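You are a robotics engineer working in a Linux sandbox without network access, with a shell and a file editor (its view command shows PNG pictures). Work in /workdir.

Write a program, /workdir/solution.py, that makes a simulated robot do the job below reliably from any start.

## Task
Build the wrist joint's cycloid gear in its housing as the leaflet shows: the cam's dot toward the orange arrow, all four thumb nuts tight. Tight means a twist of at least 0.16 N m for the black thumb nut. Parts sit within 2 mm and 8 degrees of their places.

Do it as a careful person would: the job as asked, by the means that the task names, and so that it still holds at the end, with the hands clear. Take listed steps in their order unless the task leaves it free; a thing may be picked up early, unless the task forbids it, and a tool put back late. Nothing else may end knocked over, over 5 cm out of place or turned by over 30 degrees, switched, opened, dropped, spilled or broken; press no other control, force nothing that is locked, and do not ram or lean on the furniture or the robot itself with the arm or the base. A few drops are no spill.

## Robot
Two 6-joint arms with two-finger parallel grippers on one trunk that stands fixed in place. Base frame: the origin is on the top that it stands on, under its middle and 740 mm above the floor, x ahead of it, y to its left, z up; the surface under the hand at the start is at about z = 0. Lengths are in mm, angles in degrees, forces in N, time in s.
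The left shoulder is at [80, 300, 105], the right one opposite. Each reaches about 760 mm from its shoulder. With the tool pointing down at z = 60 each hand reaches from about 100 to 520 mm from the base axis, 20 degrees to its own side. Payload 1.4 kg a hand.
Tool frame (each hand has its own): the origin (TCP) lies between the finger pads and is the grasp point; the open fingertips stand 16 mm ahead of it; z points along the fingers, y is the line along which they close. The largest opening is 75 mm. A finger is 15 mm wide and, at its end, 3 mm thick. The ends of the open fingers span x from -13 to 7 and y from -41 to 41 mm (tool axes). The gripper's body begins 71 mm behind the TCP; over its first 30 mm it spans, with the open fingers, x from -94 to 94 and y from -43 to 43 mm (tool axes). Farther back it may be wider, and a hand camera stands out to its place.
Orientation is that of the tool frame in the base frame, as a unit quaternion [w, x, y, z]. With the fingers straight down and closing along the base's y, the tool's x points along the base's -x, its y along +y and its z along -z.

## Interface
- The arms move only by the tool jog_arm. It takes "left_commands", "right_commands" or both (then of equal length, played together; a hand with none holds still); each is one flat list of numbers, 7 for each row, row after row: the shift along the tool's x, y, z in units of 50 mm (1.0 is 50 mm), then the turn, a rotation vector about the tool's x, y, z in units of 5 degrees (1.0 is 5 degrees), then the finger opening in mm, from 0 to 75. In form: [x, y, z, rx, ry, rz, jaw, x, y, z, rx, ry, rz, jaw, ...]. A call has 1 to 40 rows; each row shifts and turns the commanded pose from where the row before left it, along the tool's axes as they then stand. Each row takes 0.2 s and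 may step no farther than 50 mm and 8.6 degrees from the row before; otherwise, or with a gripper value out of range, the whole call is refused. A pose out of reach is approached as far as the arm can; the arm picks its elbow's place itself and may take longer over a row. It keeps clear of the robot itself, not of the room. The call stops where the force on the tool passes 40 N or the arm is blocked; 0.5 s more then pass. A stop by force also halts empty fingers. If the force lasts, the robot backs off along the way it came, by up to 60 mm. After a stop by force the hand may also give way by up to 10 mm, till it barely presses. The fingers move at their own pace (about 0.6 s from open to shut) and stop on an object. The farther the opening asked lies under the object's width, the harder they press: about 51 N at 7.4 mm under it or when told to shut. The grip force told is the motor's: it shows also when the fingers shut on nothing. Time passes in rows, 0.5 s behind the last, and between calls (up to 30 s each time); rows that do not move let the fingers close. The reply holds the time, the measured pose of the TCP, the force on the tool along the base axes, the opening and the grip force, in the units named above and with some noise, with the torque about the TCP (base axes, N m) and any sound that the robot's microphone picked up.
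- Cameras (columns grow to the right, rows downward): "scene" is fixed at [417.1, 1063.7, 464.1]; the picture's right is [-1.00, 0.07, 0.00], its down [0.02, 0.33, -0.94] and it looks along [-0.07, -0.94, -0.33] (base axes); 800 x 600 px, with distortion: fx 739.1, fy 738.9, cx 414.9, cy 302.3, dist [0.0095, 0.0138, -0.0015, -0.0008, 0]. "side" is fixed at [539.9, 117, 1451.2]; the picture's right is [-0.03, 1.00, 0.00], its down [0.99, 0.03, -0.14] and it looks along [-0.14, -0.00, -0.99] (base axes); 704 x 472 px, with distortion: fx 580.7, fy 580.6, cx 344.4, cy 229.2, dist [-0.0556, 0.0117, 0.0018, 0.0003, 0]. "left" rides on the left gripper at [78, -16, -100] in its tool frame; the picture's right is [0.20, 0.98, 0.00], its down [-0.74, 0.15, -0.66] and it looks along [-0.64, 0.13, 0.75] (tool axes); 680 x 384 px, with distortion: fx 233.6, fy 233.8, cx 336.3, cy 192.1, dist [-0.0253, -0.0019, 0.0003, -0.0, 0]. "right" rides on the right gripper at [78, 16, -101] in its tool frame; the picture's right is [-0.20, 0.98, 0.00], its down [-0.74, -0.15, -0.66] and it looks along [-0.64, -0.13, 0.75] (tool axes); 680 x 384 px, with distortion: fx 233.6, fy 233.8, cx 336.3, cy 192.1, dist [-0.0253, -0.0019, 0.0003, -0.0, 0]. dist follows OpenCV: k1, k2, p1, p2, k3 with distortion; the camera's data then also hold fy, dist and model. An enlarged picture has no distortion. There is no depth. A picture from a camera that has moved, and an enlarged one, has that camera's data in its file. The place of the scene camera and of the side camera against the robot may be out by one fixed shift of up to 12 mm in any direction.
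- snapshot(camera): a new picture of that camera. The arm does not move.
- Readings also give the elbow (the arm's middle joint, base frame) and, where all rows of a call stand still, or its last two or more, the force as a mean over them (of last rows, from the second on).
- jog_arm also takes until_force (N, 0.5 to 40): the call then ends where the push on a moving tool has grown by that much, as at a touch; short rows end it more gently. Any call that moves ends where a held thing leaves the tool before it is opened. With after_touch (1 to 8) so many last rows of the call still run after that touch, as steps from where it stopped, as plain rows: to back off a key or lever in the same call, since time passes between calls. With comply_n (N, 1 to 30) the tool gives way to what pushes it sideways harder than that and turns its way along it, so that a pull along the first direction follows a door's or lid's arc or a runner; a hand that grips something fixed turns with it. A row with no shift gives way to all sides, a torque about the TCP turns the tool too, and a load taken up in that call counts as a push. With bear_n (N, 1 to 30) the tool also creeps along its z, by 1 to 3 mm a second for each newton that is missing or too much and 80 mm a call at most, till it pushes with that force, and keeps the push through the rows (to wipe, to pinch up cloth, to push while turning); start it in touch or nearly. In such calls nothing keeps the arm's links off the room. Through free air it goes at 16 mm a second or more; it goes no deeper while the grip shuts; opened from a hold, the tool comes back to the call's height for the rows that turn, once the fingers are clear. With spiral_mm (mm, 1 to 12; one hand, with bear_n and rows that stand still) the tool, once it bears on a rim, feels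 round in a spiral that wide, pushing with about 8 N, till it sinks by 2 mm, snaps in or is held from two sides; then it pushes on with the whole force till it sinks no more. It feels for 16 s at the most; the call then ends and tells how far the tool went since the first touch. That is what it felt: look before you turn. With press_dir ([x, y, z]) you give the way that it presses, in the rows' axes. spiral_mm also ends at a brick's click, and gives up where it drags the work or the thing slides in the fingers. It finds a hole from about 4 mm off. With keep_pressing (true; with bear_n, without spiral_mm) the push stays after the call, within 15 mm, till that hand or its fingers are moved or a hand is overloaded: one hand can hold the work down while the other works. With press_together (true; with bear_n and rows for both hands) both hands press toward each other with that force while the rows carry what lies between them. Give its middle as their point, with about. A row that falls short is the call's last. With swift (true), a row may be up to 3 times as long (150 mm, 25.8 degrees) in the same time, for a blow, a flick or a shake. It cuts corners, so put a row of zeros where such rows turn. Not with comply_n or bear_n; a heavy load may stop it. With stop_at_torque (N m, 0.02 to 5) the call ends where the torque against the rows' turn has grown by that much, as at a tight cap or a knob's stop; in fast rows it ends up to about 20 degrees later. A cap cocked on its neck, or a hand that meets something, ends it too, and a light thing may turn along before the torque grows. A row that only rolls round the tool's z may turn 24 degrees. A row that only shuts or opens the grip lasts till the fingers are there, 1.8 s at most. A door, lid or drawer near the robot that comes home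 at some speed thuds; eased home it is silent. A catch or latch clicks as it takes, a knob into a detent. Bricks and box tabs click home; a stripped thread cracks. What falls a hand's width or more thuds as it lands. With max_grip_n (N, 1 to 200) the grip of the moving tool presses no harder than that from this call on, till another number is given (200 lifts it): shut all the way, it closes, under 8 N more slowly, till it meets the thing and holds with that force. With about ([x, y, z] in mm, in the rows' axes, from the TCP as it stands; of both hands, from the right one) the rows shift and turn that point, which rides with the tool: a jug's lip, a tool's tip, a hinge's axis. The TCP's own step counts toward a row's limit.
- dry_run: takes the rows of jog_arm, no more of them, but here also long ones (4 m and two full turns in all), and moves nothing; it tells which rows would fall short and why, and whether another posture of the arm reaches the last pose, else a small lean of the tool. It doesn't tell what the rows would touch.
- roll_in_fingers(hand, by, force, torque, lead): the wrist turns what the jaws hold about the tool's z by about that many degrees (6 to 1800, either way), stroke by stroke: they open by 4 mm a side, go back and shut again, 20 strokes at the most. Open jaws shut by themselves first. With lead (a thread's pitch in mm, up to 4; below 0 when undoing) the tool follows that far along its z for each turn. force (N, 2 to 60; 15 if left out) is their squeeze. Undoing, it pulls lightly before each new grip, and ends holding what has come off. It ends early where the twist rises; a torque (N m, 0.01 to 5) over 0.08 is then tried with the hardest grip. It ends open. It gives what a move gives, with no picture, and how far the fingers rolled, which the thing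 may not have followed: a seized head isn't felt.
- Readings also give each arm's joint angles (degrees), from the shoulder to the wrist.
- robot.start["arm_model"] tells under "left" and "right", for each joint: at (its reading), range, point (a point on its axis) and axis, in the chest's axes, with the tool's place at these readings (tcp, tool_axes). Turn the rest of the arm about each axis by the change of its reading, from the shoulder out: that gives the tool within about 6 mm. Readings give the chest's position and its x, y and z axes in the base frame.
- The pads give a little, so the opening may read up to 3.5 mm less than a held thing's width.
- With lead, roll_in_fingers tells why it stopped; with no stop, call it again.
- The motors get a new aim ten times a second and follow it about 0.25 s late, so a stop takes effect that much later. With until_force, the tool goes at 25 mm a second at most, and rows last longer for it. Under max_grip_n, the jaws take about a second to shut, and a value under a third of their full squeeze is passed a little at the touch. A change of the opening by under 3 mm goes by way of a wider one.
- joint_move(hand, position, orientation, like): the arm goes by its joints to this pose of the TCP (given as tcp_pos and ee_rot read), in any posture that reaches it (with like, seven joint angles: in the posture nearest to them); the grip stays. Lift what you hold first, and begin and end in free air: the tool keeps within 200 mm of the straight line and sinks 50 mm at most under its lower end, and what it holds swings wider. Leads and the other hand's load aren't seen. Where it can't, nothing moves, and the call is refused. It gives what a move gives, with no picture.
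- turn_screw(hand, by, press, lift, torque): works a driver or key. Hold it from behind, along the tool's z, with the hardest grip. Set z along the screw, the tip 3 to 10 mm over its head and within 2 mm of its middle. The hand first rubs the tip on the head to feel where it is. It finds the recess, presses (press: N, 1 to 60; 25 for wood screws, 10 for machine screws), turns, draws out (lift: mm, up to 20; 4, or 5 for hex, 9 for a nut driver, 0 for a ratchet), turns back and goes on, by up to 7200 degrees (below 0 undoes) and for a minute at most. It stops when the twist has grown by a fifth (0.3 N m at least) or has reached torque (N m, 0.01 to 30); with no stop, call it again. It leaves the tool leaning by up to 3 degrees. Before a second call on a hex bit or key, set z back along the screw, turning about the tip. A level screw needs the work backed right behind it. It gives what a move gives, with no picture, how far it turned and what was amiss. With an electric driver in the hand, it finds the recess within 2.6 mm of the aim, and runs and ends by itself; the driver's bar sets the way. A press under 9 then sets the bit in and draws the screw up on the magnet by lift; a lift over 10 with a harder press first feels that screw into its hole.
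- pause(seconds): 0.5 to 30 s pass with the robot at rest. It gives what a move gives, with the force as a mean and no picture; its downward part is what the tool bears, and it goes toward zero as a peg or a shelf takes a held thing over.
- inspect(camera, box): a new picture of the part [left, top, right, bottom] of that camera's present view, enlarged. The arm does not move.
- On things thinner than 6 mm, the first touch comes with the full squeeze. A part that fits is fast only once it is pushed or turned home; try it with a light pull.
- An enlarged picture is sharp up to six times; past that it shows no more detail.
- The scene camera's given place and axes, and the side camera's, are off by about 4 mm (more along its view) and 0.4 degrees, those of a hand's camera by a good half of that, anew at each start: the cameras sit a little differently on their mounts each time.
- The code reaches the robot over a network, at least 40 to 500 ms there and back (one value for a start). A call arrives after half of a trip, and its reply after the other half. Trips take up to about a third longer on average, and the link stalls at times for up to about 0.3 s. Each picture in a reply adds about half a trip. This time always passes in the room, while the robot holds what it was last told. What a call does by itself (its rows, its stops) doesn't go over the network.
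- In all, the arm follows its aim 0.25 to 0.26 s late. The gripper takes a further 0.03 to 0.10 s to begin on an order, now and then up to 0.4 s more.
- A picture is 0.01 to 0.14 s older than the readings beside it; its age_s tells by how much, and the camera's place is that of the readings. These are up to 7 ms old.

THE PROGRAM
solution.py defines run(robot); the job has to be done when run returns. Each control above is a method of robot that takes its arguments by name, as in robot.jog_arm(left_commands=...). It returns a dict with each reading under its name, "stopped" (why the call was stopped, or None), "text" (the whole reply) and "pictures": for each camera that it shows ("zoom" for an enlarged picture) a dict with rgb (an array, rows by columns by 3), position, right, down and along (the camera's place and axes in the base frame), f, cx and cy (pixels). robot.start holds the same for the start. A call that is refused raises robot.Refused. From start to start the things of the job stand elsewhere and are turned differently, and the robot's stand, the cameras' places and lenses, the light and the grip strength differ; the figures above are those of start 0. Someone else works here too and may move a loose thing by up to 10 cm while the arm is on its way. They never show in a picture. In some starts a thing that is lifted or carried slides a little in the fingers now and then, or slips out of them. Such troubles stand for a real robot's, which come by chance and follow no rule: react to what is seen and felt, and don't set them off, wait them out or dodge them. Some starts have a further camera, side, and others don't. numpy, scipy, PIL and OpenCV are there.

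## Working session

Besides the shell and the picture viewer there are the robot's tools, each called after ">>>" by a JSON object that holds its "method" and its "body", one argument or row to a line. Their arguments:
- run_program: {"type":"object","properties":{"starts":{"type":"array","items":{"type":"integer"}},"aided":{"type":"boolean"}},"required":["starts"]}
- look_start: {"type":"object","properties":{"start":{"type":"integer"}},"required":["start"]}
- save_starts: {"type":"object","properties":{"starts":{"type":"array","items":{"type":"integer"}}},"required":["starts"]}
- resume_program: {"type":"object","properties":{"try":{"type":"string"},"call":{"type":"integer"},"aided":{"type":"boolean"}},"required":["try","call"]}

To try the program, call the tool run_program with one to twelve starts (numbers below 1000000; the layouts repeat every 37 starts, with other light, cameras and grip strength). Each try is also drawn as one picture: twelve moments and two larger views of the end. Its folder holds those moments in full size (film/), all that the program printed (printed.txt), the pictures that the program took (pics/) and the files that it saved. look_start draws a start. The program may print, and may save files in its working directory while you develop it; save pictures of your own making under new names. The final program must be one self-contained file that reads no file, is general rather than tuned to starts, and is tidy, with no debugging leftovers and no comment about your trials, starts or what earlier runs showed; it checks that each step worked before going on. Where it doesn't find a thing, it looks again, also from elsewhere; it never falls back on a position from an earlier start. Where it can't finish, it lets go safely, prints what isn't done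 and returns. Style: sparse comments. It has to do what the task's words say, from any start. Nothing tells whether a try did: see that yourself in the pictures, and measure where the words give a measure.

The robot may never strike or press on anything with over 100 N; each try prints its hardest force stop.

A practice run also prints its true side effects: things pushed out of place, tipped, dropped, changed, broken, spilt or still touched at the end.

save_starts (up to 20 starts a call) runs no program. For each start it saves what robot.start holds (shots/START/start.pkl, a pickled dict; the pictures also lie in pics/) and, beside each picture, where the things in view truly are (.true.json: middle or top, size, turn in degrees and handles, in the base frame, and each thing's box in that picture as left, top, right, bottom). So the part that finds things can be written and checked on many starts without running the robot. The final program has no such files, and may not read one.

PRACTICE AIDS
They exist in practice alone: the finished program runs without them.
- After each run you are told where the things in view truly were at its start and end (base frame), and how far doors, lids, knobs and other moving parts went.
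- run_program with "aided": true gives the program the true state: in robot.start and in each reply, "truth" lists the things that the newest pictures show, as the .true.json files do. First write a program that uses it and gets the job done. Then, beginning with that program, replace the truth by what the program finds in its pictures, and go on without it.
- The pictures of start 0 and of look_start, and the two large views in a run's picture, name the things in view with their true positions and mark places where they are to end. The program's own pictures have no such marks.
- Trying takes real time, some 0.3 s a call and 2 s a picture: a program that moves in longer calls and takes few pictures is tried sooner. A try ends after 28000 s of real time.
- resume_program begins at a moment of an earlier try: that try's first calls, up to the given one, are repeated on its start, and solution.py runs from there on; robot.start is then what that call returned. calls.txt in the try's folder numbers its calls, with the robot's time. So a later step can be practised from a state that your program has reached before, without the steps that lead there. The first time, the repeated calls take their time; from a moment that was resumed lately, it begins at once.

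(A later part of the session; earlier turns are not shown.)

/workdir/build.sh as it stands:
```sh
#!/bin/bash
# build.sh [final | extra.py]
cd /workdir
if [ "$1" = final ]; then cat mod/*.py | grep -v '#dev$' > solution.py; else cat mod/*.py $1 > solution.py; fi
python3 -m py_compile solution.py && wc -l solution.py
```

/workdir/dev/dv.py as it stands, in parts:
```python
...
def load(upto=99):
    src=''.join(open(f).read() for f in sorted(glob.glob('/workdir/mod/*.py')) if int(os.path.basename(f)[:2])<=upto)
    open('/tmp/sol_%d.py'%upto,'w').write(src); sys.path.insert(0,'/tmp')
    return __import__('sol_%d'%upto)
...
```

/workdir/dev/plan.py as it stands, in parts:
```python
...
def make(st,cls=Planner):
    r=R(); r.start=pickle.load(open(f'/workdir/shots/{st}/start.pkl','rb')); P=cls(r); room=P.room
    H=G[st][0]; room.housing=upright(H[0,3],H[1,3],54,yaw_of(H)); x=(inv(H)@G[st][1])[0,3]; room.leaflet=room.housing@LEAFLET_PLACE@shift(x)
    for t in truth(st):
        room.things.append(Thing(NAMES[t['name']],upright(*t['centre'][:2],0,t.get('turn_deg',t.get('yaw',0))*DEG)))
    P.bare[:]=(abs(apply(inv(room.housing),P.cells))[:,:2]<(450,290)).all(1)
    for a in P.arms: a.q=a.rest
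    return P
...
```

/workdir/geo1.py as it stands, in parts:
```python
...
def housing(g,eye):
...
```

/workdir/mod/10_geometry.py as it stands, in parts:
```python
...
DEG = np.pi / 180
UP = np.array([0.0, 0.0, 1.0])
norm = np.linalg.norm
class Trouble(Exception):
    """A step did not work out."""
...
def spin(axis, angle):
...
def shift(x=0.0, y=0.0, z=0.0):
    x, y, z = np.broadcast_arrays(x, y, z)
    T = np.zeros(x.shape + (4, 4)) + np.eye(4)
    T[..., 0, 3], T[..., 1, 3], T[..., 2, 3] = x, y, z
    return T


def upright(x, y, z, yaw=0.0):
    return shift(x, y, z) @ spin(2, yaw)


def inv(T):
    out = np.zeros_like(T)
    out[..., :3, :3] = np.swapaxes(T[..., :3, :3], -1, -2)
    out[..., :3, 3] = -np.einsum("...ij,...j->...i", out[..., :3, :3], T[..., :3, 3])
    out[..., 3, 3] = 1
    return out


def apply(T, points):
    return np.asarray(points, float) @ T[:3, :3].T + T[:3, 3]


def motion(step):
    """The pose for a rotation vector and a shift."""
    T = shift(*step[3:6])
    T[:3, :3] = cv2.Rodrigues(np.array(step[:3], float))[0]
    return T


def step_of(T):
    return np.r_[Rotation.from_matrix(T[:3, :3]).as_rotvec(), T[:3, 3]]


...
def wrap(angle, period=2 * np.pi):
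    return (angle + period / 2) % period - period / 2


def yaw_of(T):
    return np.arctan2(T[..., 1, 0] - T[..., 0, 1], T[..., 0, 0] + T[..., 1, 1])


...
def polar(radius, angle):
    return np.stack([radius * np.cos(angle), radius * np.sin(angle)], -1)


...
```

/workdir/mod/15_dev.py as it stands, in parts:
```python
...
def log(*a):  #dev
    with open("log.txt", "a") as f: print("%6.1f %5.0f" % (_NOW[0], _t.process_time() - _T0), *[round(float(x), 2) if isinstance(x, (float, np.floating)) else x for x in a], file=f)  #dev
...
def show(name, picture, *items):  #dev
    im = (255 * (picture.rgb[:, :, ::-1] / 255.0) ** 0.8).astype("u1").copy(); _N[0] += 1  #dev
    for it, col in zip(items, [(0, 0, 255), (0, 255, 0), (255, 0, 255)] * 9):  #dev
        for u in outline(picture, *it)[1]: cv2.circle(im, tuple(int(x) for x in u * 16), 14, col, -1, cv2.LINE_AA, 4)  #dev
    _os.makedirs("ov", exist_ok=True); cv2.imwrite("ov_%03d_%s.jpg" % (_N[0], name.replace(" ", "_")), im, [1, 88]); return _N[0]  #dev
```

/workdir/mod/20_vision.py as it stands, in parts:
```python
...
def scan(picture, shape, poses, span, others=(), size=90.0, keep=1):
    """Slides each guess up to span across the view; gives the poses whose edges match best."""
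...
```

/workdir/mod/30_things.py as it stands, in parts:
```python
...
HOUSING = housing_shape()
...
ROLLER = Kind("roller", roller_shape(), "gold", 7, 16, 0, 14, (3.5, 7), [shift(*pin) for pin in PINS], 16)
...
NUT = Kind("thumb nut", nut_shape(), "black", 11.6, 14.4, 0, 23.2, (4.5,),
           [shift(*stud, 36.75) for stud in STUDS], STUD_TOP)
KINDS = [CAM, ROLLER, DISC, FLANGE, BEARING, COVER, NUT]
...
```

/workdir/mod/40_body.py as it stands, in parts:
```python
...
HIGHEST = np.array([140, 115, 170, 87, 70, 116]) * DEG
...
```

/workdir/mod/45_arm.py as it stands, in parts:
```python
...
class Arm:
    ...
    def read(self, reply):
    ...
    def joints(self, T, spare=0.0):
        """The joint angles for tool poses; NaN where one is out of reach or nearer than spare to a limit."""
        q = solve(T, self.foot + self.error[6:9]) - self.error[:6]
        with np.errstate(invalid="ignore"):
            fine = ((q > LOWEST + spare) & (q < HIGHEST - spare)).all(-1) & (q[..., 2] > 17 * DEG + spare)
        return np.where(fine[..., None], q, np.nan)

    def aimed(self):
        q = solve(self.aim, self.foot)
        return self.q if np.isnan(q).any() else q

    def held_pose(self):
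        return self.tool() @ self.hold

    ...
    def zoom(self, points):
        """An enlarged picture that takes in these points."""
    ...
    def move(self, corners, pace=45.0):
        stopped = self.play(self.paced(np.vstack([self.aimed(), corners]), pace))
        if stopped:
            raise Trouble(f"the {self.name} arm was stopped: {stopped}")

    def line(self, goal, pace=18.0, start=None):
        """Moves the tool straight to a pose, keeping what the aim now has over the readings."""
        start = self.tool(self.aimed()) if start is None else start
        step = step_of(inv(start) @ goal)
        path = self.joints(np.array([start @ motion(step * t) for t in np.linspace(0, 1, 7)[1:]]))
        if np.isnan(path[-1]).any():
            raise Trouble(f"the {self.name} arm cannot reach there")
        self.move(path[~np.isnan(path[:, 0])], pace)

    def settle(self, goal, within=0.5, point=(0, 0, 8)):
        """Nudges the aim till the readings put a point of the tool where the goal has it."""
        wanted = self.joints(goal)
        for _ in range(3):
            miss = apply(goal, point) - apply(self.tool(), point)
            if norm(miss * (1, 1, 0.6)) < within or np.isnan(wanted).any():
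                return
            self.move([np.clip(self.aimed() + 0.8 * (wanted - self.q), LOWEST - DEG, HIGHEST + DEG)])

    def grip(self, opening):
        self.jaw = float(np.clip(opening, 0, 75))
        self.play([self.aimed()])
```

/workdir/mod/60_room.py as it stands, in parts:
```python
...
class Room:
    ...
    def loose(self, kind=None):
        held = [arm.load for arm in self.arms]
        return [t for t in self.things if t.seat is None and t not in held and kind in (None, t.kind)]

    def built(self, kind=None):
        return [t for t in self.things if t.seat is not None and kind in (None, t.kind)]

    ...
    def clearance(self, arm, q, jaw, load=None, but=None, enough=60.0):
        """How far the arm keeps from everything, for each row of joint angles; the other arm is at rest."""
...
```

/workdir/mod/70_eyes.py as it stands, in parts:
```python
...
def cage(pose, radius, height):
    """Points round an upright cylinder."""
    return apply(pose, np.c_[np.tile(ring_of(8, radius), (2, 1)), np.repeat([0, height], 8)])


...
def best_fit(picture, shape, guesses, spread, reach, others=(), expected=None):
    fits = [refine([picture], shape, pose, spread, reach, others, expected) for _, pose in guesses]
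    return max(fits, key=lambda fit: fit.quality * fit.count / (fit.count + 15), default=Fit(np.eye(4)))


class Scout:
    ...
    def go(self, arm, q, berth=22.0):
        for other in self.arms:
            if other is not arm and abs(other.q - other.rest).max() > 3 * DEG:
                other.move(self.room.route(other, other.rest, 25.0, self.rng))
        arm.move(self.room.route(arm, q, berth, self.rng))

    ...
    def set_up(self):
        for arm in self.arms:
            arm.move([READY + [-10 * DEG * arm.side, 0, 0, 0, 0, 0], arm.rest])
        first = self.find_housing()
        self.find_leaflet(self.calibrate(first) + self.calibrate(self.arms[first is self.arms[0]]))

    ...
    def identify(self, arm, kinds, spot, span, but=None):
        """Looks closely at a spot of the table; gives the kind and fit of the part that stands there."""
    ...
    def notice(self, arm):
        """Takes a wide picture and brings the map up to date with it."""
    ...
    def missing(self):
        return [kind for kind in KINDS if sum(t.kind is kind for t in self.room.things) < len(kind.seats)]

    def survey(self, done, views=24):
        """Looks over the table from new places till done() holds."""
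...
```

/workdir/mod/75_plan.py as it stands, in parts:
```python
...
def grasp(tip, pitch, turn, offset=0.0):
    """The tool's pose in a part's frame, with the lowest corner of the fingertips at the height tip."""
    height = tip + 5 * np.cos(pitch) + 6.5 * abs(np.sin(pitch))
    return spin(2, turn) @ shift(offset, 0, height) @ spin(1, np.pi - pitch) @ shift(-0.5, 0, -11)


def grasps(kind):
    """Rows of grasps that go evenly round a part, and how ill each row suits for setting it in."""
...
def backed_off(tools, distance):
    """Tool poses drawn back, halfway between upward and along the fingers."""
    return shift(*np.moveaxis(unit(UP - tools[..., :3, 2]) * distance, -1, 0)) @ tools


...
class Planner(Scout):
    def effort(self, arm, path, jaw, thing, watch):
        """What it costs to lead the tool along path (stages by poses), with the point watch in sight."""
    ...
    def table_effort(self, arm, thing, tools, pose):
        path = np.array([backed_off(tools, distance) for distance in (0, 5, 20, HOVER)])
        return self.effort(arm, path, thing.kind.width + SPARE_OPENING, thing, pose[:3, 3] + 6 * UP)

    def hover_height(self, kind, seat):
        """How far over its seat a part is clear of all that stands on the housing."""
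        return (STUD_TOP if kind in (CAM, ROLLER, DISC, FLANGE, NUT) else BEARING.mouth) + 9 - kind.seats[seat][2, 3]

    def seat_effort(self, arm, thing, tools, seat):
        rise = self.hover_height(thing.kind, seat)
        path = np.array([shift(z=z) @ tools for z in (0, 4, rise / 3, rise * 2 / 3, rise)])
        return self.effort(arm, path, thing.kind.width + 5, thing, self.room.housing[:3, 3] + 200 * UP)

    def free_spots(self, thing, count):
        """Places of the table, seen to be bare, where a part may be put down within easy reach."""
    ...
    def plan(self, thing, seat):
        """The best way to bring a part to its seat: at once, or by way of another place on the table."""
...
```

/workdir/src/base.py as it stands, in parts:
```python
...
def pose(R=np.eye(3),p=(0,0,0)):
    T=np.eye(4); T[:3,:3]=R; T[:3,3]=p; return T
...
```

```bash
cd /workdir/dev; export OMP_NUM_THREADS=1; (python3 plan.py $(seq 2 17) > /tmp/p1.txt &  python3 plan.py $(seq 19 36) > /tmp/p2.txt; wait); cat /tmp/p1.txt /tmp/p2.txt
```

```text
2 [574, 277] 14s
3 [341, 521] 13s
4 [552, 290] 16s
5 [358, 522] 12s roll:inf/-24(d411)
6 [343, 511] 16s
7 [536, 353] 14s
8 [351, 519] 12s
9 [483, 384] 16s flal:inf/-24(d688) thul:inf/-24(d492)
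10 [390, 468] 11s
11 [394, 510] 12s
12 [482, 395] 12s
13 [345, 518] 11s
14 [346, 511] 11s
15 [331, 473] 17s thur:7/50*(d429)
16 [352, 517] 11s
17 [518, 354] 13s rolr:7/0(d436)
19 [389, 456] 17s
20 [255, 510] 15s
21 [544, 357] 12s thul:inf/-24(d710)
22 [536, 359] 13s
23 [481, 395] 17s thul:inf/-24(d702)
24 [338, 521] 12s
25 [364, 530] 12s roll:8/0(d436)
26 [403, 514] 12s
27 [488, 395] 13s beal:inf/-24(d693)
28 [479, 390] 12s beal:inf/-24(d720)
29 [532, 356] 14s
30 [355, 528] 11s
31 [348, 511] 12s
32 [488, 400] 13s thul:inf/-24(d499)
33 [394, 465] 13s
34 [389, 465] 12s disl:inf/-24(d706)
35 [572, 269] 12s
36 [352, 511] 14s
```

```bash
cd /workdir/dev; cat > plan2.py <<'E'
from plan import *
for st,kind,d in ((5,ROLLER,411),(9,NUT,492),(32,NUT,499),(15,NUT,429),(17,ROLLER,436),(25,ROLLER,436)):
    P=make(st); room=P.room
    for th in room.loose(kind):
        if abs(min(norm(th.pose[:3,3]-a.foot) for a in P.arms)-d)<1.5:
            o,_=grasps(kind); take=np.array([P.table_effort(a,th,th.pose@o,th.pose) for a in P.arms])
            print(st,th.pose[:2,3],'local',apply(inv(room.housing),th.pose[:3,3]),'leaf',apply(inv(room.leaflet),th.pose[:3,3]),yaw_of(room.housing)/DEG,take.min(2).round(1))
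            print('  near',[(t.kind.name,int(norm(t.pose[:2,3]-th.pose[:2,3]))) for t in room.things if 0<norm(t.pose[:2,3]-th.pose[:2,3])<110])
E
python3 plan2.py
```

```text
5 [440. 141.] local [-20.38  69.57 -54.  ] leaf [ 15.19 -75.43   0.  ] -90.29755888728266 [[inf inf inf inf inf inf inf inf inf inf inf inf inf inf inf inf inf inf]
 [inf inf inf inf inf inf inf inf inf inf inf inf inf inf inf inf inf inf]]
  near [('roller', 50)]
9 [475. -34.] local [ 47.88 101.17 -54.  ] leaf [ 33.22 -43.83   0.  ] -45.3079888130531 [[inf inf inf inf inf 1.5 0.8 0.3 0.6]
 [inf inf inf 3.5 3.  inf inf inf inf]]
  near []
32 [472. -18.] local [ 29.55  94.58 -54.  ] leaf [ 14.08 -50.42   0.  ] -44.5844639586452 [[inf inf inf inf inf inf inf 1.8 3. ]
 [inf inf inf inf 3.6 inf inf inf inf]]
  near [('bearing', 88)]
15 [426.  75.] local [ 20.6  105.12 -54.  ] leaf [ 41.33 -39.88   0.  ] -89.79326323957545 [[inf 0.7 0.2 0.4 0.7 0.7 1.1 1.8 2.8]
 [inf inf inf inf 0.6 0.4 0.7 1.4 1.9]]
  near [('bearing', 103)]
17 [442. -88.] local [ 32.87  76.38 -54.  ] leaf [ -9.57 -68.62   0.  ] -44.627078235500896 [[inf inf inf inf inf inf inf inf inf inf inf inf inf inf inf inf inf inf]
 [inf inf  5. inf inf inf inf inf inf inf inf inf inf inf inf inf inf inf]]
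  near [('thumb nut', 107)]
25 [428.  65.] local [  7.25  76.58 -54.  ] leaf [-21.58 -68.42   0.  ] -135.07155369222994 [[inf inf 6.2 inf inf inf inf inf inf inf inf inf inf inf inf inf inf inf]
 [inf inf inf inf inf inf inf inf inf inf inf inf inf inf inf inf inf inf]]
  near [('roller', 89)]
```

```bash
cd /workdir/dev; cat > plan3.py <<'E'
from plan import *
for st in (9,32):
    P=make(st); room=P.room
    for kind in KINDS[:-1]:
        for seat,th in enumerate(room.loose(kind)): th.seat=seat; th.pose=room.housing@kind.seats[seat]
    th=min(room.loose(NUT),key=lambda t:norm(t.pose[:2,3]-room.housing[:2,3])); o,_=grasps(NUT)
    for seat in range(4): print(st,seat,np.array([P.seat_effort(a,th,room.housing@NUT.seats[seat]@o,seat) for a in P.arms]).min(2).round(1).tolist())
    print(P.free_spots(th,5), P.plan(th,0).cost)
    for sp in P.free_spots(th,5): print(np.array([P.table_effort(a,th,shift(*sp)@o,shift(*sp)) for a in P.arms]).min(2).round(1).tolist())
E
python3 plan3.py
```

```text
9 0 [[inf, inf, inf, inf, inf, 0.0, 0.0, 0.0, 0.0], [1.0, 0.8, inf, inf, 0.0, 0.0, 0.0, 0.0, 0.0]]
9 1 [[0.9, 0.8, inf, 0.5, 0.0, 0.0, 0.0, 0.0, 0.0], [0.9, 0.9, inf, 0.5, 0.0, 0.0, 0.0, 0.0, 0.0]]
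9 2 [[0.9, 0.7, inf, inf, 0.0, 0.0, 0.0, 0.0, 0.0], [0.8, 0.5, 0.3, 0.0, 0.0, 0.0, 0.0, 0.0, 0.0]]
9 3 [[inf, inf, inf, inf, inf, inf, 0.0, 0.0, 0.0], [0.8, 0.5, 0.5, 0.0, 0.0, 0.0, 0.0, 0.0, 0.0]]
[array([ 400., -225.,    0.]), array([ 275., -150.,    0.]), array([250.,   0.,   0.]), array([ 325., -200.,    0.]), array([175.,   0.,   0.])] 1.898662572108827
[[inf, inf, inf, inf, inf, inf, inf, inf, 1.3], [0.5, 0.1, 0.0, 0.0, 0.0, 0.0, 0.0, 0.0, 0.0]]
[[0.9, 0.7, inf, inf, 0.0, 0.0, 0.1, 0.1, 0.2], [0.5, 0.3, 0.3, 0.3, 0.5, 0.0, 0.0, 0.0, 0.4]]
[[0.5, 0.2, 0.1, 0.2, 0.3, 0.0, 0.0, 0.0, 0.0], [0.5, 0.1, 0.0, 0.0, 0.0, 0.0, 0.0, 0.0, 0.0]]
[[inf, inf, inf, inf, inf, 0.0, 0.1, 0.1, 0.4], [0.3, 0.1, 0.1, 0.2, 0.3, 0.0, 0.0, 0.0, 0.0]]
[[0.4, 0.1, 0.0, 0.0, 0.0, 0.0, 0.0, 0.0, 0.0], [0.4, 0.0, 0.0, 0.0, 0.0, 0.0, 0.0, 0.0, 0.0]]
32 0 [[inf, inf, inf, inf, inf, inf, 0.0, 0.0, 0.0], [1.0, 1.3, inf, inf, 0.0, 0.0, 0.0, 0.0, 0.0]]
32 1 [[0.9, 0.7, inf, 0.7, 0.0, 0.0, 0.0, 0.0, 0.0], [0.9, 0.8, inf, inf, 0.0, 0.0, 0.0, 0.0, 0.0]]
32 2 [[0.9, 0.9, inf, inf, 0.0, 0.0, 0.0, 0.0, 0.0], [0.7, 0.5, 0.4, 0.0, 0.0, 0.0, 0.0, 0.0, 0.0]]
32 3 [[inf, inf, inf, inf, inf, inf, 0.0, 0.0, 0.0], [0.8, 0.5, 0.6, 0.0, 0.0, 0.0, 0.0, 0.0, 0.0]]
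[array([ 425., -200.,    0.]), array([250.,   0.,   0.]), array([ 350., -200.,    0.]), array([ 425., -275.,    0.]), array([300.,  50.,   0.])] inf
[[inf, inf, inf, inf, inf, inf, inf, inf, inf], [0.6, 0.2, 0.0, 0.0, 0.0, 0.0, 0.0, 0.1, 0.0]]
[[0.5, 0.1, 0.1, 0.1, 0.0, 0.0, 0.0, 0.0, 0.0], [0.5, 0.1, 0.0, 0.0, 0.0, 0.0, 0.0, 0.0, 0.0]]
[[inf, inf, inf, inf, inf, inf, 0.1, 0.2, 0.3], [0.4, 0.1, 0.1, 0.2, 0.2, 0.0, 0.0, 0.0, 0.0]]
[[inf, inf, inf, inf, inf, inf, inf, inf, 0.0], [0.6, 0.2, 0.0, 0.0, 0.0, 0.0, 0.0, 0.0, 0.0]]
[[0.5, 0.3, 0.2, 0.3, 0.0, 0.0, 0.0, 0.0, 0.0], [0.8, 0.4, 0.1, 0.0, 0.0, 0.0, 0.0, 0.0, 0.0]]
```

```bash
cd /workdir && cat > mod/80_hands.py <<'E'
# ---------------------------------------------------------------- handling parts

def levelled(pose):
    return upright(*pose[:3, 3], yaw_of(pose))


def turned_like(pose, model, kind):
    """Of the poses that a part's symmetry makes the same, the one turned most like the model."""
    turn = yaw_of(inv(pose) @ model)
    return pose @ spin(2, turn - wrap(turn, 2 * np.pi / kind.folds) if kind.folds else turn)


class Handler(Planner):
    def pick(self, plan):
        """Takes up a part; False if things do not stand as the plan took them to."""
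        arm, thing, kind, room = plan.arm, plan.thing, plan.thing.kind, self.room
        arm.jaw = kind.width + SPARE_OPENING
        self.go(arm, arm.joints(backed_off(thing.pose @ plan.grasp, HOVER)))
        self.notice(arm)
        if thing not in room.things:
            return False
        found, fit = self.identify(arm, [kind], thing.pose[:3, 3], 12, thing)
        if not found:
            room.things.remove(thing)
            return False
        pose = turned_like(levelled(fit.pose), thing.pose, kind)
        moved = norm(pose[:2, 3] - thing.pose[:2, 3]) + abs(yaw_of(inv(pose) @ thing.pose)) * 50
        log("pick", kind.name, arm.name, "q", arm.q / DEG, "seen", (pose - thing.pose)[:3, 3], "lag", (arm.aimed() - arm.q) / DEG)  #dev
        thing.pose = shift(z=-pose[2, 3]) @ pose
        goal = shift(z=np.clip(pose[2, 3], -3, 3) - pose[2, 3]) @ pose @ plan.grasp
        if moved > 12 or np.isnan(arm.joints(goal)).any() \
                or room.clearance(arm, arm.joints(thing.pose @ plan.grasp), arm.jaw, but=thing) < 0:
            return False
        arm.steer(backed_off(goal, 14))
        arm.steer(backed_off(goal, 3))
        arm.settle(goal)
        log("  at", (inv(goal) @ arm.tool())[:3, 3], "lag", (arm.aimed() - arm.q) / DEG)  #dev
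        arm.grip(kind.width - 8)
        log("  width", arm.width, (inv(goal) @ arm.tool())[:3, 3])  #dev
        if not -4.5 < arm.width - kind.width < 2:
            arm.grip(kind.width + SPARE_OPENING)
            arm.steer(backed_off(goal, HOVER))
            return False
        arm.load, arm.hold = thing, inv(arm.tool()) @ pose
        arm.hold = shift(y=-apply(arm.hold, UP * plan.grasp[2, 3])[1]) @ arm.hold
        arm.steer(backed_off(goal, 22))
        self.study_hold(arm)
        return True

    def study_hold(self, arm):
        """Measures how the part sits in the fingers."""
        kind, expected = arm.load.kind, arm.held_pose()
        if not -4.5 < arm.width - kind.width < 3:
            raise Trouble(f"the {kind.name} has left the fingers")
        picture = arm.zoom(cage(expected, kind.radius + 5, kind.height))
        closing = np.outer(arm.hold[1, :3], arm.hold[1, :3])
        pivot = apply(inv(arm.hold), [0, 0, 11])
        lever = np.block([[np.eye(3), np.zeros((3, 3))], [np.cross(pivot, np.eye(3)).T, np.eye(3)]])

        def doubt(size):
            turns = (0.3 * DEG) ** 2 * np.eye(3) + (size * DEG) ** 2 * (closing + np.diag([0, 0, 1.5]))
            shifts = size ** 2 * (np.eye(3) - closing) + 0.4 ** 2 * closing
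            return lever @ np.block([[turns, np.zeros((3, 3))], [np.zeros((3, 3)), shifts]]) @ lever.T

        guesses = scan(picture, kind.shape, [expected], 2.5, size=160) + [(0, expected)]
        fit = best_fit(picture, kind.shape, guesses, doubt(1.3), 1.0, expected=expected)
        if fit.quality < 0.7:
            about = arm.tool() @ shift(z=11)
            poses = [about @ spin(1, tilt * DEG) @ inv(about) @ expected @ spin(2, yaw * DEG)
                     for tilt in range(-30, 31, 5) for yaw in ((0, -6, 6) if kind.folds else (0,))]
            other = best_fit(picture, kind.shape, scan(picture, kind.shape, poses, 9, size=120)[:6], doubt(5), 2.0)
            fit = other if other.quality > fit.quality + 0.08 else fit
        log("  hold", kind.name, fit.quality, fit.count, (inv(arm.tool()) @ fit.pose - arm.hold)[:3, 3], step_of(inv(expected) @ fit.pose)[:3] / DEG, show("hold", picture, (kind.shape, fit.pose)))  #dev
        if fit.quality < 0.4:
            raise Trouble(f"the {kind.name} is not seen in the fingers")
        arm.hold = inv(arm.tool()) @ fit.pose

    def best_turn(self, arm, pose, effort):
        """The cost and pose at which the held part is best set down, of those its symmetry allows."""
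        folds = arm.load.kind.folds or 36
        poses = pose @ spin(2, np.arange(folds) * 2 * np.pi / folds)
        costs = effort(poses @ inv(arm.hold))
        return costs.min(), poses[costs.argmin()]

    def let_go(self, arm, pose, opening):
        thing = arm.load
        arm.grip(thing.kind.width + opening)
        thing.pose, arm.load = pose, None

    def put_down(self, arm, wanted=None):
        """Stands the held part on the table, as wanted or else where there is room."""
        thing = arm.load
        self.notice(arm)
        spots = self.free_spots(thing, 6)
        options = [shift(*spot) @ spin(2, yaw) for spot in spots for yaw in np.arange(0, 360, 15) * DEG]
        options = np.array(options + ([] if wanted is None else [wanted]))
        costs = np.array([self.table_effort(arm, thing, pose @ inv(arm.hold), pose) for pose in options[-1:]])
        if wanted is None or not np.isfinite(costs[0]):
            costs = self.table_effort(arm, thing, options @ inv(arm.hold), options[0])
            if not np.isfinite(costs.min()):
                raise Trouble(f"there is no place for the {thing.kind.name}")
            wanted = options[(costs + 0.02 * np.arange(len(costs))).argmin()]
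        self.go(arm, arm.joints(backed_off(wanted @ inv(arm.hold), HOVER)))
        self.study_hold(arm)
        goal = wanted @ inv(arm.hold)
        arm.steer(backed_off(goal, 8))
        arm.steer(shift(z=-2.5) @ goal, 4)
        log("  put", arm.held_pose()[:3, 3] - wanted[:3, 3])  #dev
        self.let_go(arm, wanted, SPARE_OPENING)
        arm.steer(backed_off(goal, HOVER))

    # ---- setting parts in

    def look_at_housing(self, arm, guess):
        """Where the housing shows from here; that takes up what the calibration leaves."""
        others = [(t.kind.shape, t.pose) for t in self.room.built()]
        if arm.load:
            others.append((arm.load.kind.shape, arm.held_pose()))
        picture = arm.zoom(cage(guess @ shift(z=-12), 80, 62))
        guesses = scan(picture, HOUSING, [guess], 5, others, size=200) + [(0, guess)]
        fit = best_fit(picture, HOUSING, guesses, [0.008, 0.008, 0.008, 2, 2, 2], 1.5, others, guess)
        log("  look", fit.quality, fit.count, step_of(inv(guess) @ fit.pose) / [DEG, DEG, DEG, 1, 1, 1], show("look", picture, (HOUSING, fit.pose, others)))  #dev
        return fit.pose if fit.quality > 0.5 and fit.count > 60 else guess

    def press_home(self, arm, seated, gate):
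        """Lowers the held part with a light push, wriggling it where it sticks; tells how far it stays up."""
        goal, lag = seated @ inv(arm.hold), arm.aimed() - arm.q

        def lead(*offsets):
            path = arm.joints(np.array([seated @ offset @ inv(arm.hold) for offset in offsets])) + lag
            if np.isnan(path).any():
                raise Trouble(f"the {arm.name} arm cannot reach the seat")
            arm.move(path, 6)
            log("    push", offsets[-1][2, 3], len(offsets), step_of(inv(seated) @ arm.held_pose()) / [DEG, DEG, DEG, 1, 1, 1], arm.force)  #dev
            return (inv(seated) @ arm.held_pose())[2, 3]

        level, sways = gate, [1.5, 3.0]
        for _ in range(12):
            depth = max(level - 11, -4.5)
            before, level = level, lead(shift(z=(level + depth) / 2), shift(z=depth))
            if level < 1.8 and depth < -4:
                break
            if before - level < 2:
                if not sways:
                    break
                sway, twist = sways.pop(0), 0.02 * bool(arm.load.kind.folds)
                circle = np.arange(1, 13) * np.pi / 4
                level = lead(*upright(*polar(sway, circle).T, depth, twist * sway * np.sin(1.5 * circle) * 20
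                                      / arm.load.kind.radius), shift(z=depth))
        return level

    def set_in(self, arm, seat):
        """Brings the held part over its seat, lines it up by eye and pushes it home; gives its pose."""
        thing, kind, room = arm.load, arm.load.kind, self.room
        cost, target = self.best_turn(arm, room.housing @ kind.seats[seat],
                                      lambda tools: self.seat_effort(arm, thing, tools, seat))
        if not np.isfinite(cost):
            return None
        place, rise = inv(room.housing) @ target, self.hover_height(kind, seat)
        gate = kind.mouth + 3 - place[2, 3]
        self.go(arm, arm.joints(shift(z=rise) @ target @ inv(arm.hold)))
        log("set", kind.name, seat, arm.name, "q", arm.q / DEG, "cost", cost)  #dev
        housing, level = room.housing, rise
        for attempt in range(3):
            for look in range(5):
                self.study_hold(arm)
                housing = self.look_at_housing(arm, housing)
                miss = step_of(inv(housing @ place) @ arm.held_pose())
                log("  miss", miss / [DEG, DEG, DEG, 1, 1, 1], "lag", (arm.aimed() - arm.q) / DEG)  #dev
                if miss[5] < gate + 3 and norm(miss[3:5]) + abs(miss[2]) * kind.radius * bool(kind.folds) < 0.5 + 0.15 * look:
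                    break
                level = gate + (6 if miss[5] > gate + 16 else 0)
                goal = housing @ place @ shift(z=level) @ inv(arm.hold)
                if miss[5] > level + 6:
                    arm.steer(shift(z=3) @ goal)
                arm.settle(goal, 0.3, arm.hold[:3, 3])
            if self.press_home(arm, housing @ place, gate) < 2.5:
                return housing @ place
            arm.steer(housing @ place @ shift(z=gate + 5) @ inv(arm.hold))
        raise Trouble(f"the {kind.name} does not go in")

    def release(self, arm, seat, seated):
        thing, kind = arm.load, arm.load.kind
        tool = seated @ inv(arm.hold)
        self.let_go(arm, turned_like(self.room.housing @ kind.seats[seat], seated, kind), 6)
        thing.seat = seat
        arm.steer(shift(z=self.hover_height(kind, seat) / 2) @ tool)
        arm.steer(shift(z=self.hover_height(kind, seat)) @ tool)

    def sits_right(self, arm, thing):
        kind = thing.kind
        housing = self.look_at_housing(arm, self.room.housing)
        seen = housing @ inv(self.room.housing)
        others = [(HOUSING, housing)] + [(t.kind.shape, seen @ t.pose) for t in self.room.built() if t is not thing]
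        expected = seen @ thing.pose
        picture = arm.zoom(cage(expected, kind.radius + 4, kind.height + 8))
        guesses = [(0, expected @ shift(z=z)) for z in (0, 2, 4, 7)]
        fit = best_fit(picture, kind.shape, guesses, [0.02, 0.02, 0.1, 0.6, 0.6, 5], 1.2, others, expected)
        miss = step_of(inv(expected) @ fit.pose)
        log("SITS", kind.name, fit.quality, fit.count, miss / [DEG, DEG, DEG, 1, 1, 1], show("sits", picture, (kind.shape, fit.pose, others)))  #dev
        return fit.quality > 0.5 and norm(miss[3:]) < 1.5


E
cat > dev/x_main.py <<'E'
def run(robot):
    s=Handler(robot); room=s.room
    try:
        s.set_up(); s.survey(lambda: not s.missing(), 14)
        for kind in KINDS[:-1]:
            for seat in range(len(kind.seats)):
                for attempt in range(6):
                    if not room.loose(kind): s.survey(lambda: room.loose(kind))
                    th=min(room.loose(kind),key=lambda t:norm(t.pose[:2,3]-room.housing[:2,3])); p=s.plan(th,seat)
                    log('PLAN',kind.name,seat,p.cost,p.stopover is not None)
                    if not np.isfinite(p.cost): raise Trouble('no plan')
                    if not s.pick(p): continue
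                    seated=None if p.stopover is not None else s.set_in(p.arm,seat)
                    if seated is None: s.put_down(p.arm,p.stopover); continue
                    s.release(p.arm,seat,seated); s.sits_right(p.arm,th); break
    except Trouble as t: print('TROUBLE',t); log('TROUBLE',t)
    _p.dump(dict(H=room.housing,L=room.leaflet,err=[a.error for a in s.arms],things=[(t.kind.name,t.pose,t.seat) for t in room.things]),open('map.pkl','wb'))
E
python3 - <<'E'
s=open('/workdir/mod/45_arm.py').read()
i=s.index('    def line(self'); j=s.index('    def settle')
s=s[:i]+'''    def steer(self, goal, pace=14.0):
        """Moves the tool straight to a pose, keeping the lead that the aim now has over the readings."""
        start = self.tool()
        step = step_of(inv(start) @ goal)
        path = self.joints(np.array([start @ motion(step * t) for t in np.linspace(0, 1, 7)[1:]]))
        if np.isnan(path[-1]).any():
            raise Trouble(f"the {self.name} arm cannot reach there")
        self.move(path[~np.isnan(path[:, 0])] + np.clip(self.aimed() - self.q, -1.5 * DEG, 1.5 * DEG), pace)
        log("    steer", (goal - start)[:3, 3], "->", (self.tool() - goal)[:3, 3], "lag", (self.aimed() - self.q) / DEG)  #dev

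'''+s[j:]
s=s.replace('''LOWEST - DEG, HIGHEST + DEG)])
''','''LOWEST - DEG, HIGHEST + DEG)])
            log("    settle", miss, "->", apply(goal, point) - apply(self.tool(), point))  #dev
''')
open('/workdir/mod/45_arm.py','w').write(s)
E
./build.sh dev/x_main.py
```

```text
1644 solution.py
```

>>> {"method": "run_program", "body": {
  "starts": [0,1,2]
}}

```text
start 0: the program ran to its end; ended at 283 s after 156 calls; force stops 0; side effects: gear roller is still touched; picture: runs/011_start0/film.png
truly, at the start (base frame, mm): eccentric cam middle [398.0, 217.0, 9.0], turned 151.0 degrees; bronze roller middle [437.0, 53.0, 8.0], turned 129.0 degrees; bronze roller middle [470.0, 155.0, 8.0], turned -99.0 degrees; bronze roller middle [725.0, 194.0, 8.0], turned -50.0 degrees; bronze roller middle [533.0, 258.0, 8.0], turned -103.0 degrees; bronze roller middle [496.0, 249.0, 8.0], turned -144.0 degrees; bronze roller middle [528.0, 340.0, 8.0], turned 64.0 degrees; bronze roller middle [295.0, 211.0, 8.0], turned -171.0 degrees; bronze roller middle [572.0, 398.0, 8.0], turned -78.0 degrees; cycloid disc middle [265.0, 296.0, 12.0], turned 118.0 degrees; output flange middle [90.0, 129.0, 20.0], turned 153.0 degrees; ball bearing middle [300.0, -251.0, 5.0], turned -135.0 degrees; gear cover middle [257.0, -53.0, 11.0], turned -133.0 degrees; black thumb nut middle [81.0, 27.0, 8.0], turned -90.0 degrees; black thumb nut middle [86.0, -72.0, 8.0], turned 84.0 degrees; black thumb nut middle [232.0, -201.0, 8.0], turned -112.0 degrees
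truly, at the end (base frame, mm): eccentric cam middle [356.0, 122.0, 65.0], turned -135.0 degrees; bronze roller middle [470.0, 155.0, 8.0], turned -99.0 degrees; bronze roller middle [725.0, 194.0, 8.0], turned -50.0 degrees; bronze roller middle [533.0, 258.0, 8.0], turned -103.0 degrees; bronze roller middle [496.0, 249.0, 8.0], turned -144.0 degrees; bronze roller middle [528.0, 340.0, 8.0], turned 64.0 degrees; bronze roller middle [295.0, 211.0, 8.0], turned -171.0 degrees; bronze roller middle [572.0, 398.0, 8.0], turned -78.0 degrees; cycloid disc middle [265.0, 296.0, 12.0], turned 118.0 degrees; output flange middle [90.0, 129.0, 20.0], turned 153.0 degrees; ball bearing middle [300.0, -251.0, 5.0], turned -135.0 degrees; gear cover middle [257.0, -53.0, 11.0], turned -133.0 degrees; black thumb nut middle [81.0, 27.0, 8.0], turned -90.0 degrees; black thumb nut middle [86.0, -72.0, 8.0], turned 84.0 degrees; black thumb nut middle [232.0, -201.0, 8.0], turned -112.0 degrees; black thumb nut middle [136.0, -130.0, 8.0], turned 173.0 degrees
TROUBLE there is no place for the roller

start 1: the program crashed; ended at 914 s after 772 calls; force stops 0; side effects: none; picture: runs/011_start1/film.png
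truly, at the start (base frame, mm): eccentric cam middle [425.0, 133.0, 9.0], turned -166.0 degrees; bronze roller middle [332.0, 317.0, 8.0], turned 21.0 degrees; bronze roller middle [423.0, 214.0, 8.0], turned -58.0 degrees; bronze roller middle [329.0, 373.0, 8.0], turned -132.0 degrees; bronze roller middle [230.0, 214.0, 8.0], turned -19.0 degrees; bronze roller middle [252.0, -22.0, 8.0], turned 128.0 degrees; bronze roller middle [302.0, 477.0, 8.0], turned -176.0 degrees; bronze roller middle [420.0, 393.0, 8.0], turned -116.0 degrees; bronze roller middle [163.0, 334.0, 8.0], turned 18.0 degrees; cycloid disc middle [343.0, 227.0, 12.0], turned -175.0 degrees; output flange middle [161.0, 163.0, 20.0], turned 8.0 degrees; ball bearing middle [203.0, 85.0, 5.0], turned -140.0 degrees; gear cover middle [364.0, -142.0, 11.0], turned -97.0 degrees; black thumb nut middle [341.0, -31.0, 8.0], turned -167.0 degrees; black thumb nut middle [186.0, -84.0, 8.0], turned -71.0 degrees; black thumb nut middle [359.0, -314.0, 8.0], turned -87.0 degrees
truly, at the end (base frame, mm): eccentric cam middle [315.0, 88.0, 65.0], turned -90.0 degrees; bronze roller middle [340.0, 115.0, 64.0], turned -18.0 degrees; bronze roller middle [351.0, 90.0, 64.0], turned -78.0 degrees; bronze roller middle [315.0, 126.0, 64.0], turned 178.0 degrees; bronze roller middle [340.0, 65.0, 64.0], turned -48.0 degrees; bronze roller middle [315.0, 54.0, 64.0], turned 151.0 degrees; bronze roller middle [289.0, 65.0, 64.0], turned 92.0 degrees; bronze roller middle [279.0, 90.0, 64.0], turned -175.0 degrees; bronze roller middle [289.0, 116.0, 64.0], turned -101.0 degrees; cycloid disc middle [316.0, 88.0, 68.0], turned 167.0 degrees; output flange middle [315.0, 90.0, 94.0], turned 13.0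 degrees; ball bearing middle [315.0, 90.0, 90.0], turned -91.0 degrees; gear cover middle [364.0, -142.0, 11.0], turned -97.0 degrees; black thumb nut middle [341.0, -31.0, 8.0], turned -167.0 degrees; black thumb nut middle [186.0, -84.0, 8.0], turned -71.0 degrees; black thumb nut middle [359.0, -314.0, 8.0], turned -87.0 degrees
Traceback (most recent call last):
  File "solution.py", line 1636, in run
    th=min(room.loose(kind),key=lambda t:norm(t.pose[:2,3]-room.housing[:2,3])); p=s.plan(th,seat)
ValueError: min() iterable argument is empty

start 2: the program ran to its end; ended at 103 s after 46 calls; force stops 0; side effects: none; picture: runs/011_start2/film.png
truly, at the start (base frame, mm): eccentric cam middle [294.0, -69.0, 9.0], turned 171.0 degrees; bronze roller middle [322.0, -10.0, 8.0], turned -15.0 degrees; bronze roller middle [260.0, 78.0, 8.0], turned 89.0 degrees; bronze roller middle [388.0, 123.0, 8.0], turned -177.0 degrees; bronze roller middle [423.0, -203.0, 8.0], turned 105.0 degrees; bronze roller middle [401.0, -11.0, 8.0], turned -49.0 degrees; bronze roller middle [234.0, -109.0, 8.0], turned -25.0 degrees; bronze roller middle [386.0, 73.0, 8.0], turned 143.0 degrees; bronze roller middle [358.0, -111.0, 8.0], turned -125.0 degrees; cycloid disc middle [58.0, -128.0, 12.0], turned -4.0 degrees; output flange middle [165.0, -184.0, 20.0], turned 4.0 degrees; ball bearing middle [524.0, -463.0, 5.0], turned 157.0 degrees; gear cover middle [274.0, -397.0, 11.0], turned -156.0 degrees; black thumb nut middle [145.0, -436.0, 8.0], turned -133.0 degrees; black thumb nut middle [401.0, -376.0, 8.0], turned 166.0 degrees; black thumb nut middle [422.0, -468.0, 8.0], turned 53.0 degrees
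truly, at the end (base frame, mm): eccentric cam middle [294.0, -69.0, 9.0], turned 171.0 degrees; bronze roller middle [322.0, -10.0, 8.0], turned -15.0 degrees; bronze roller middle [260.0, 78.0, 8.0], turned 89.0 degrees; bronze roller middle [388.0, 123.0, 8.0], turned -177.0 degrees; bronze roller middle [423.0, -203.0, 8.0], turned 105.0 degrees; bronze roller middle [401.0, -11.0, 8.0], turned -49.0 degrees; bronze roller middle [234.0, -109.0, 8.0], turned -25.0 degrees; bronze roller middle [386.0, 73.0, 8.0], turned 143.0 degrees; bronze roller middle [358.0, -111.0, 8.0], turned -125.0 degrees; cycloid disc middle [58.0, -128.0, 12.0], turned -4.0 degrees; output flange middle [165.0, -184.0, 20.0], turned 4.0 degrees; ball bearing middle [524.0, -463.0, 5.0], turned 157.0 degrees; gear cover middle [274.0, -397.0, 11.0], turned -156.0 degrees; black thumb nut middle [145.0, -436.0, 8.0], turned -133.0 degrees; black thumb nut middle [401.0, -376.0, 8.0], turned 166.0 degrees; black thumb nut middle [422.0, -468.0, 8.0], turned 53.0 degrees
TROUBLE the housing was not found
```

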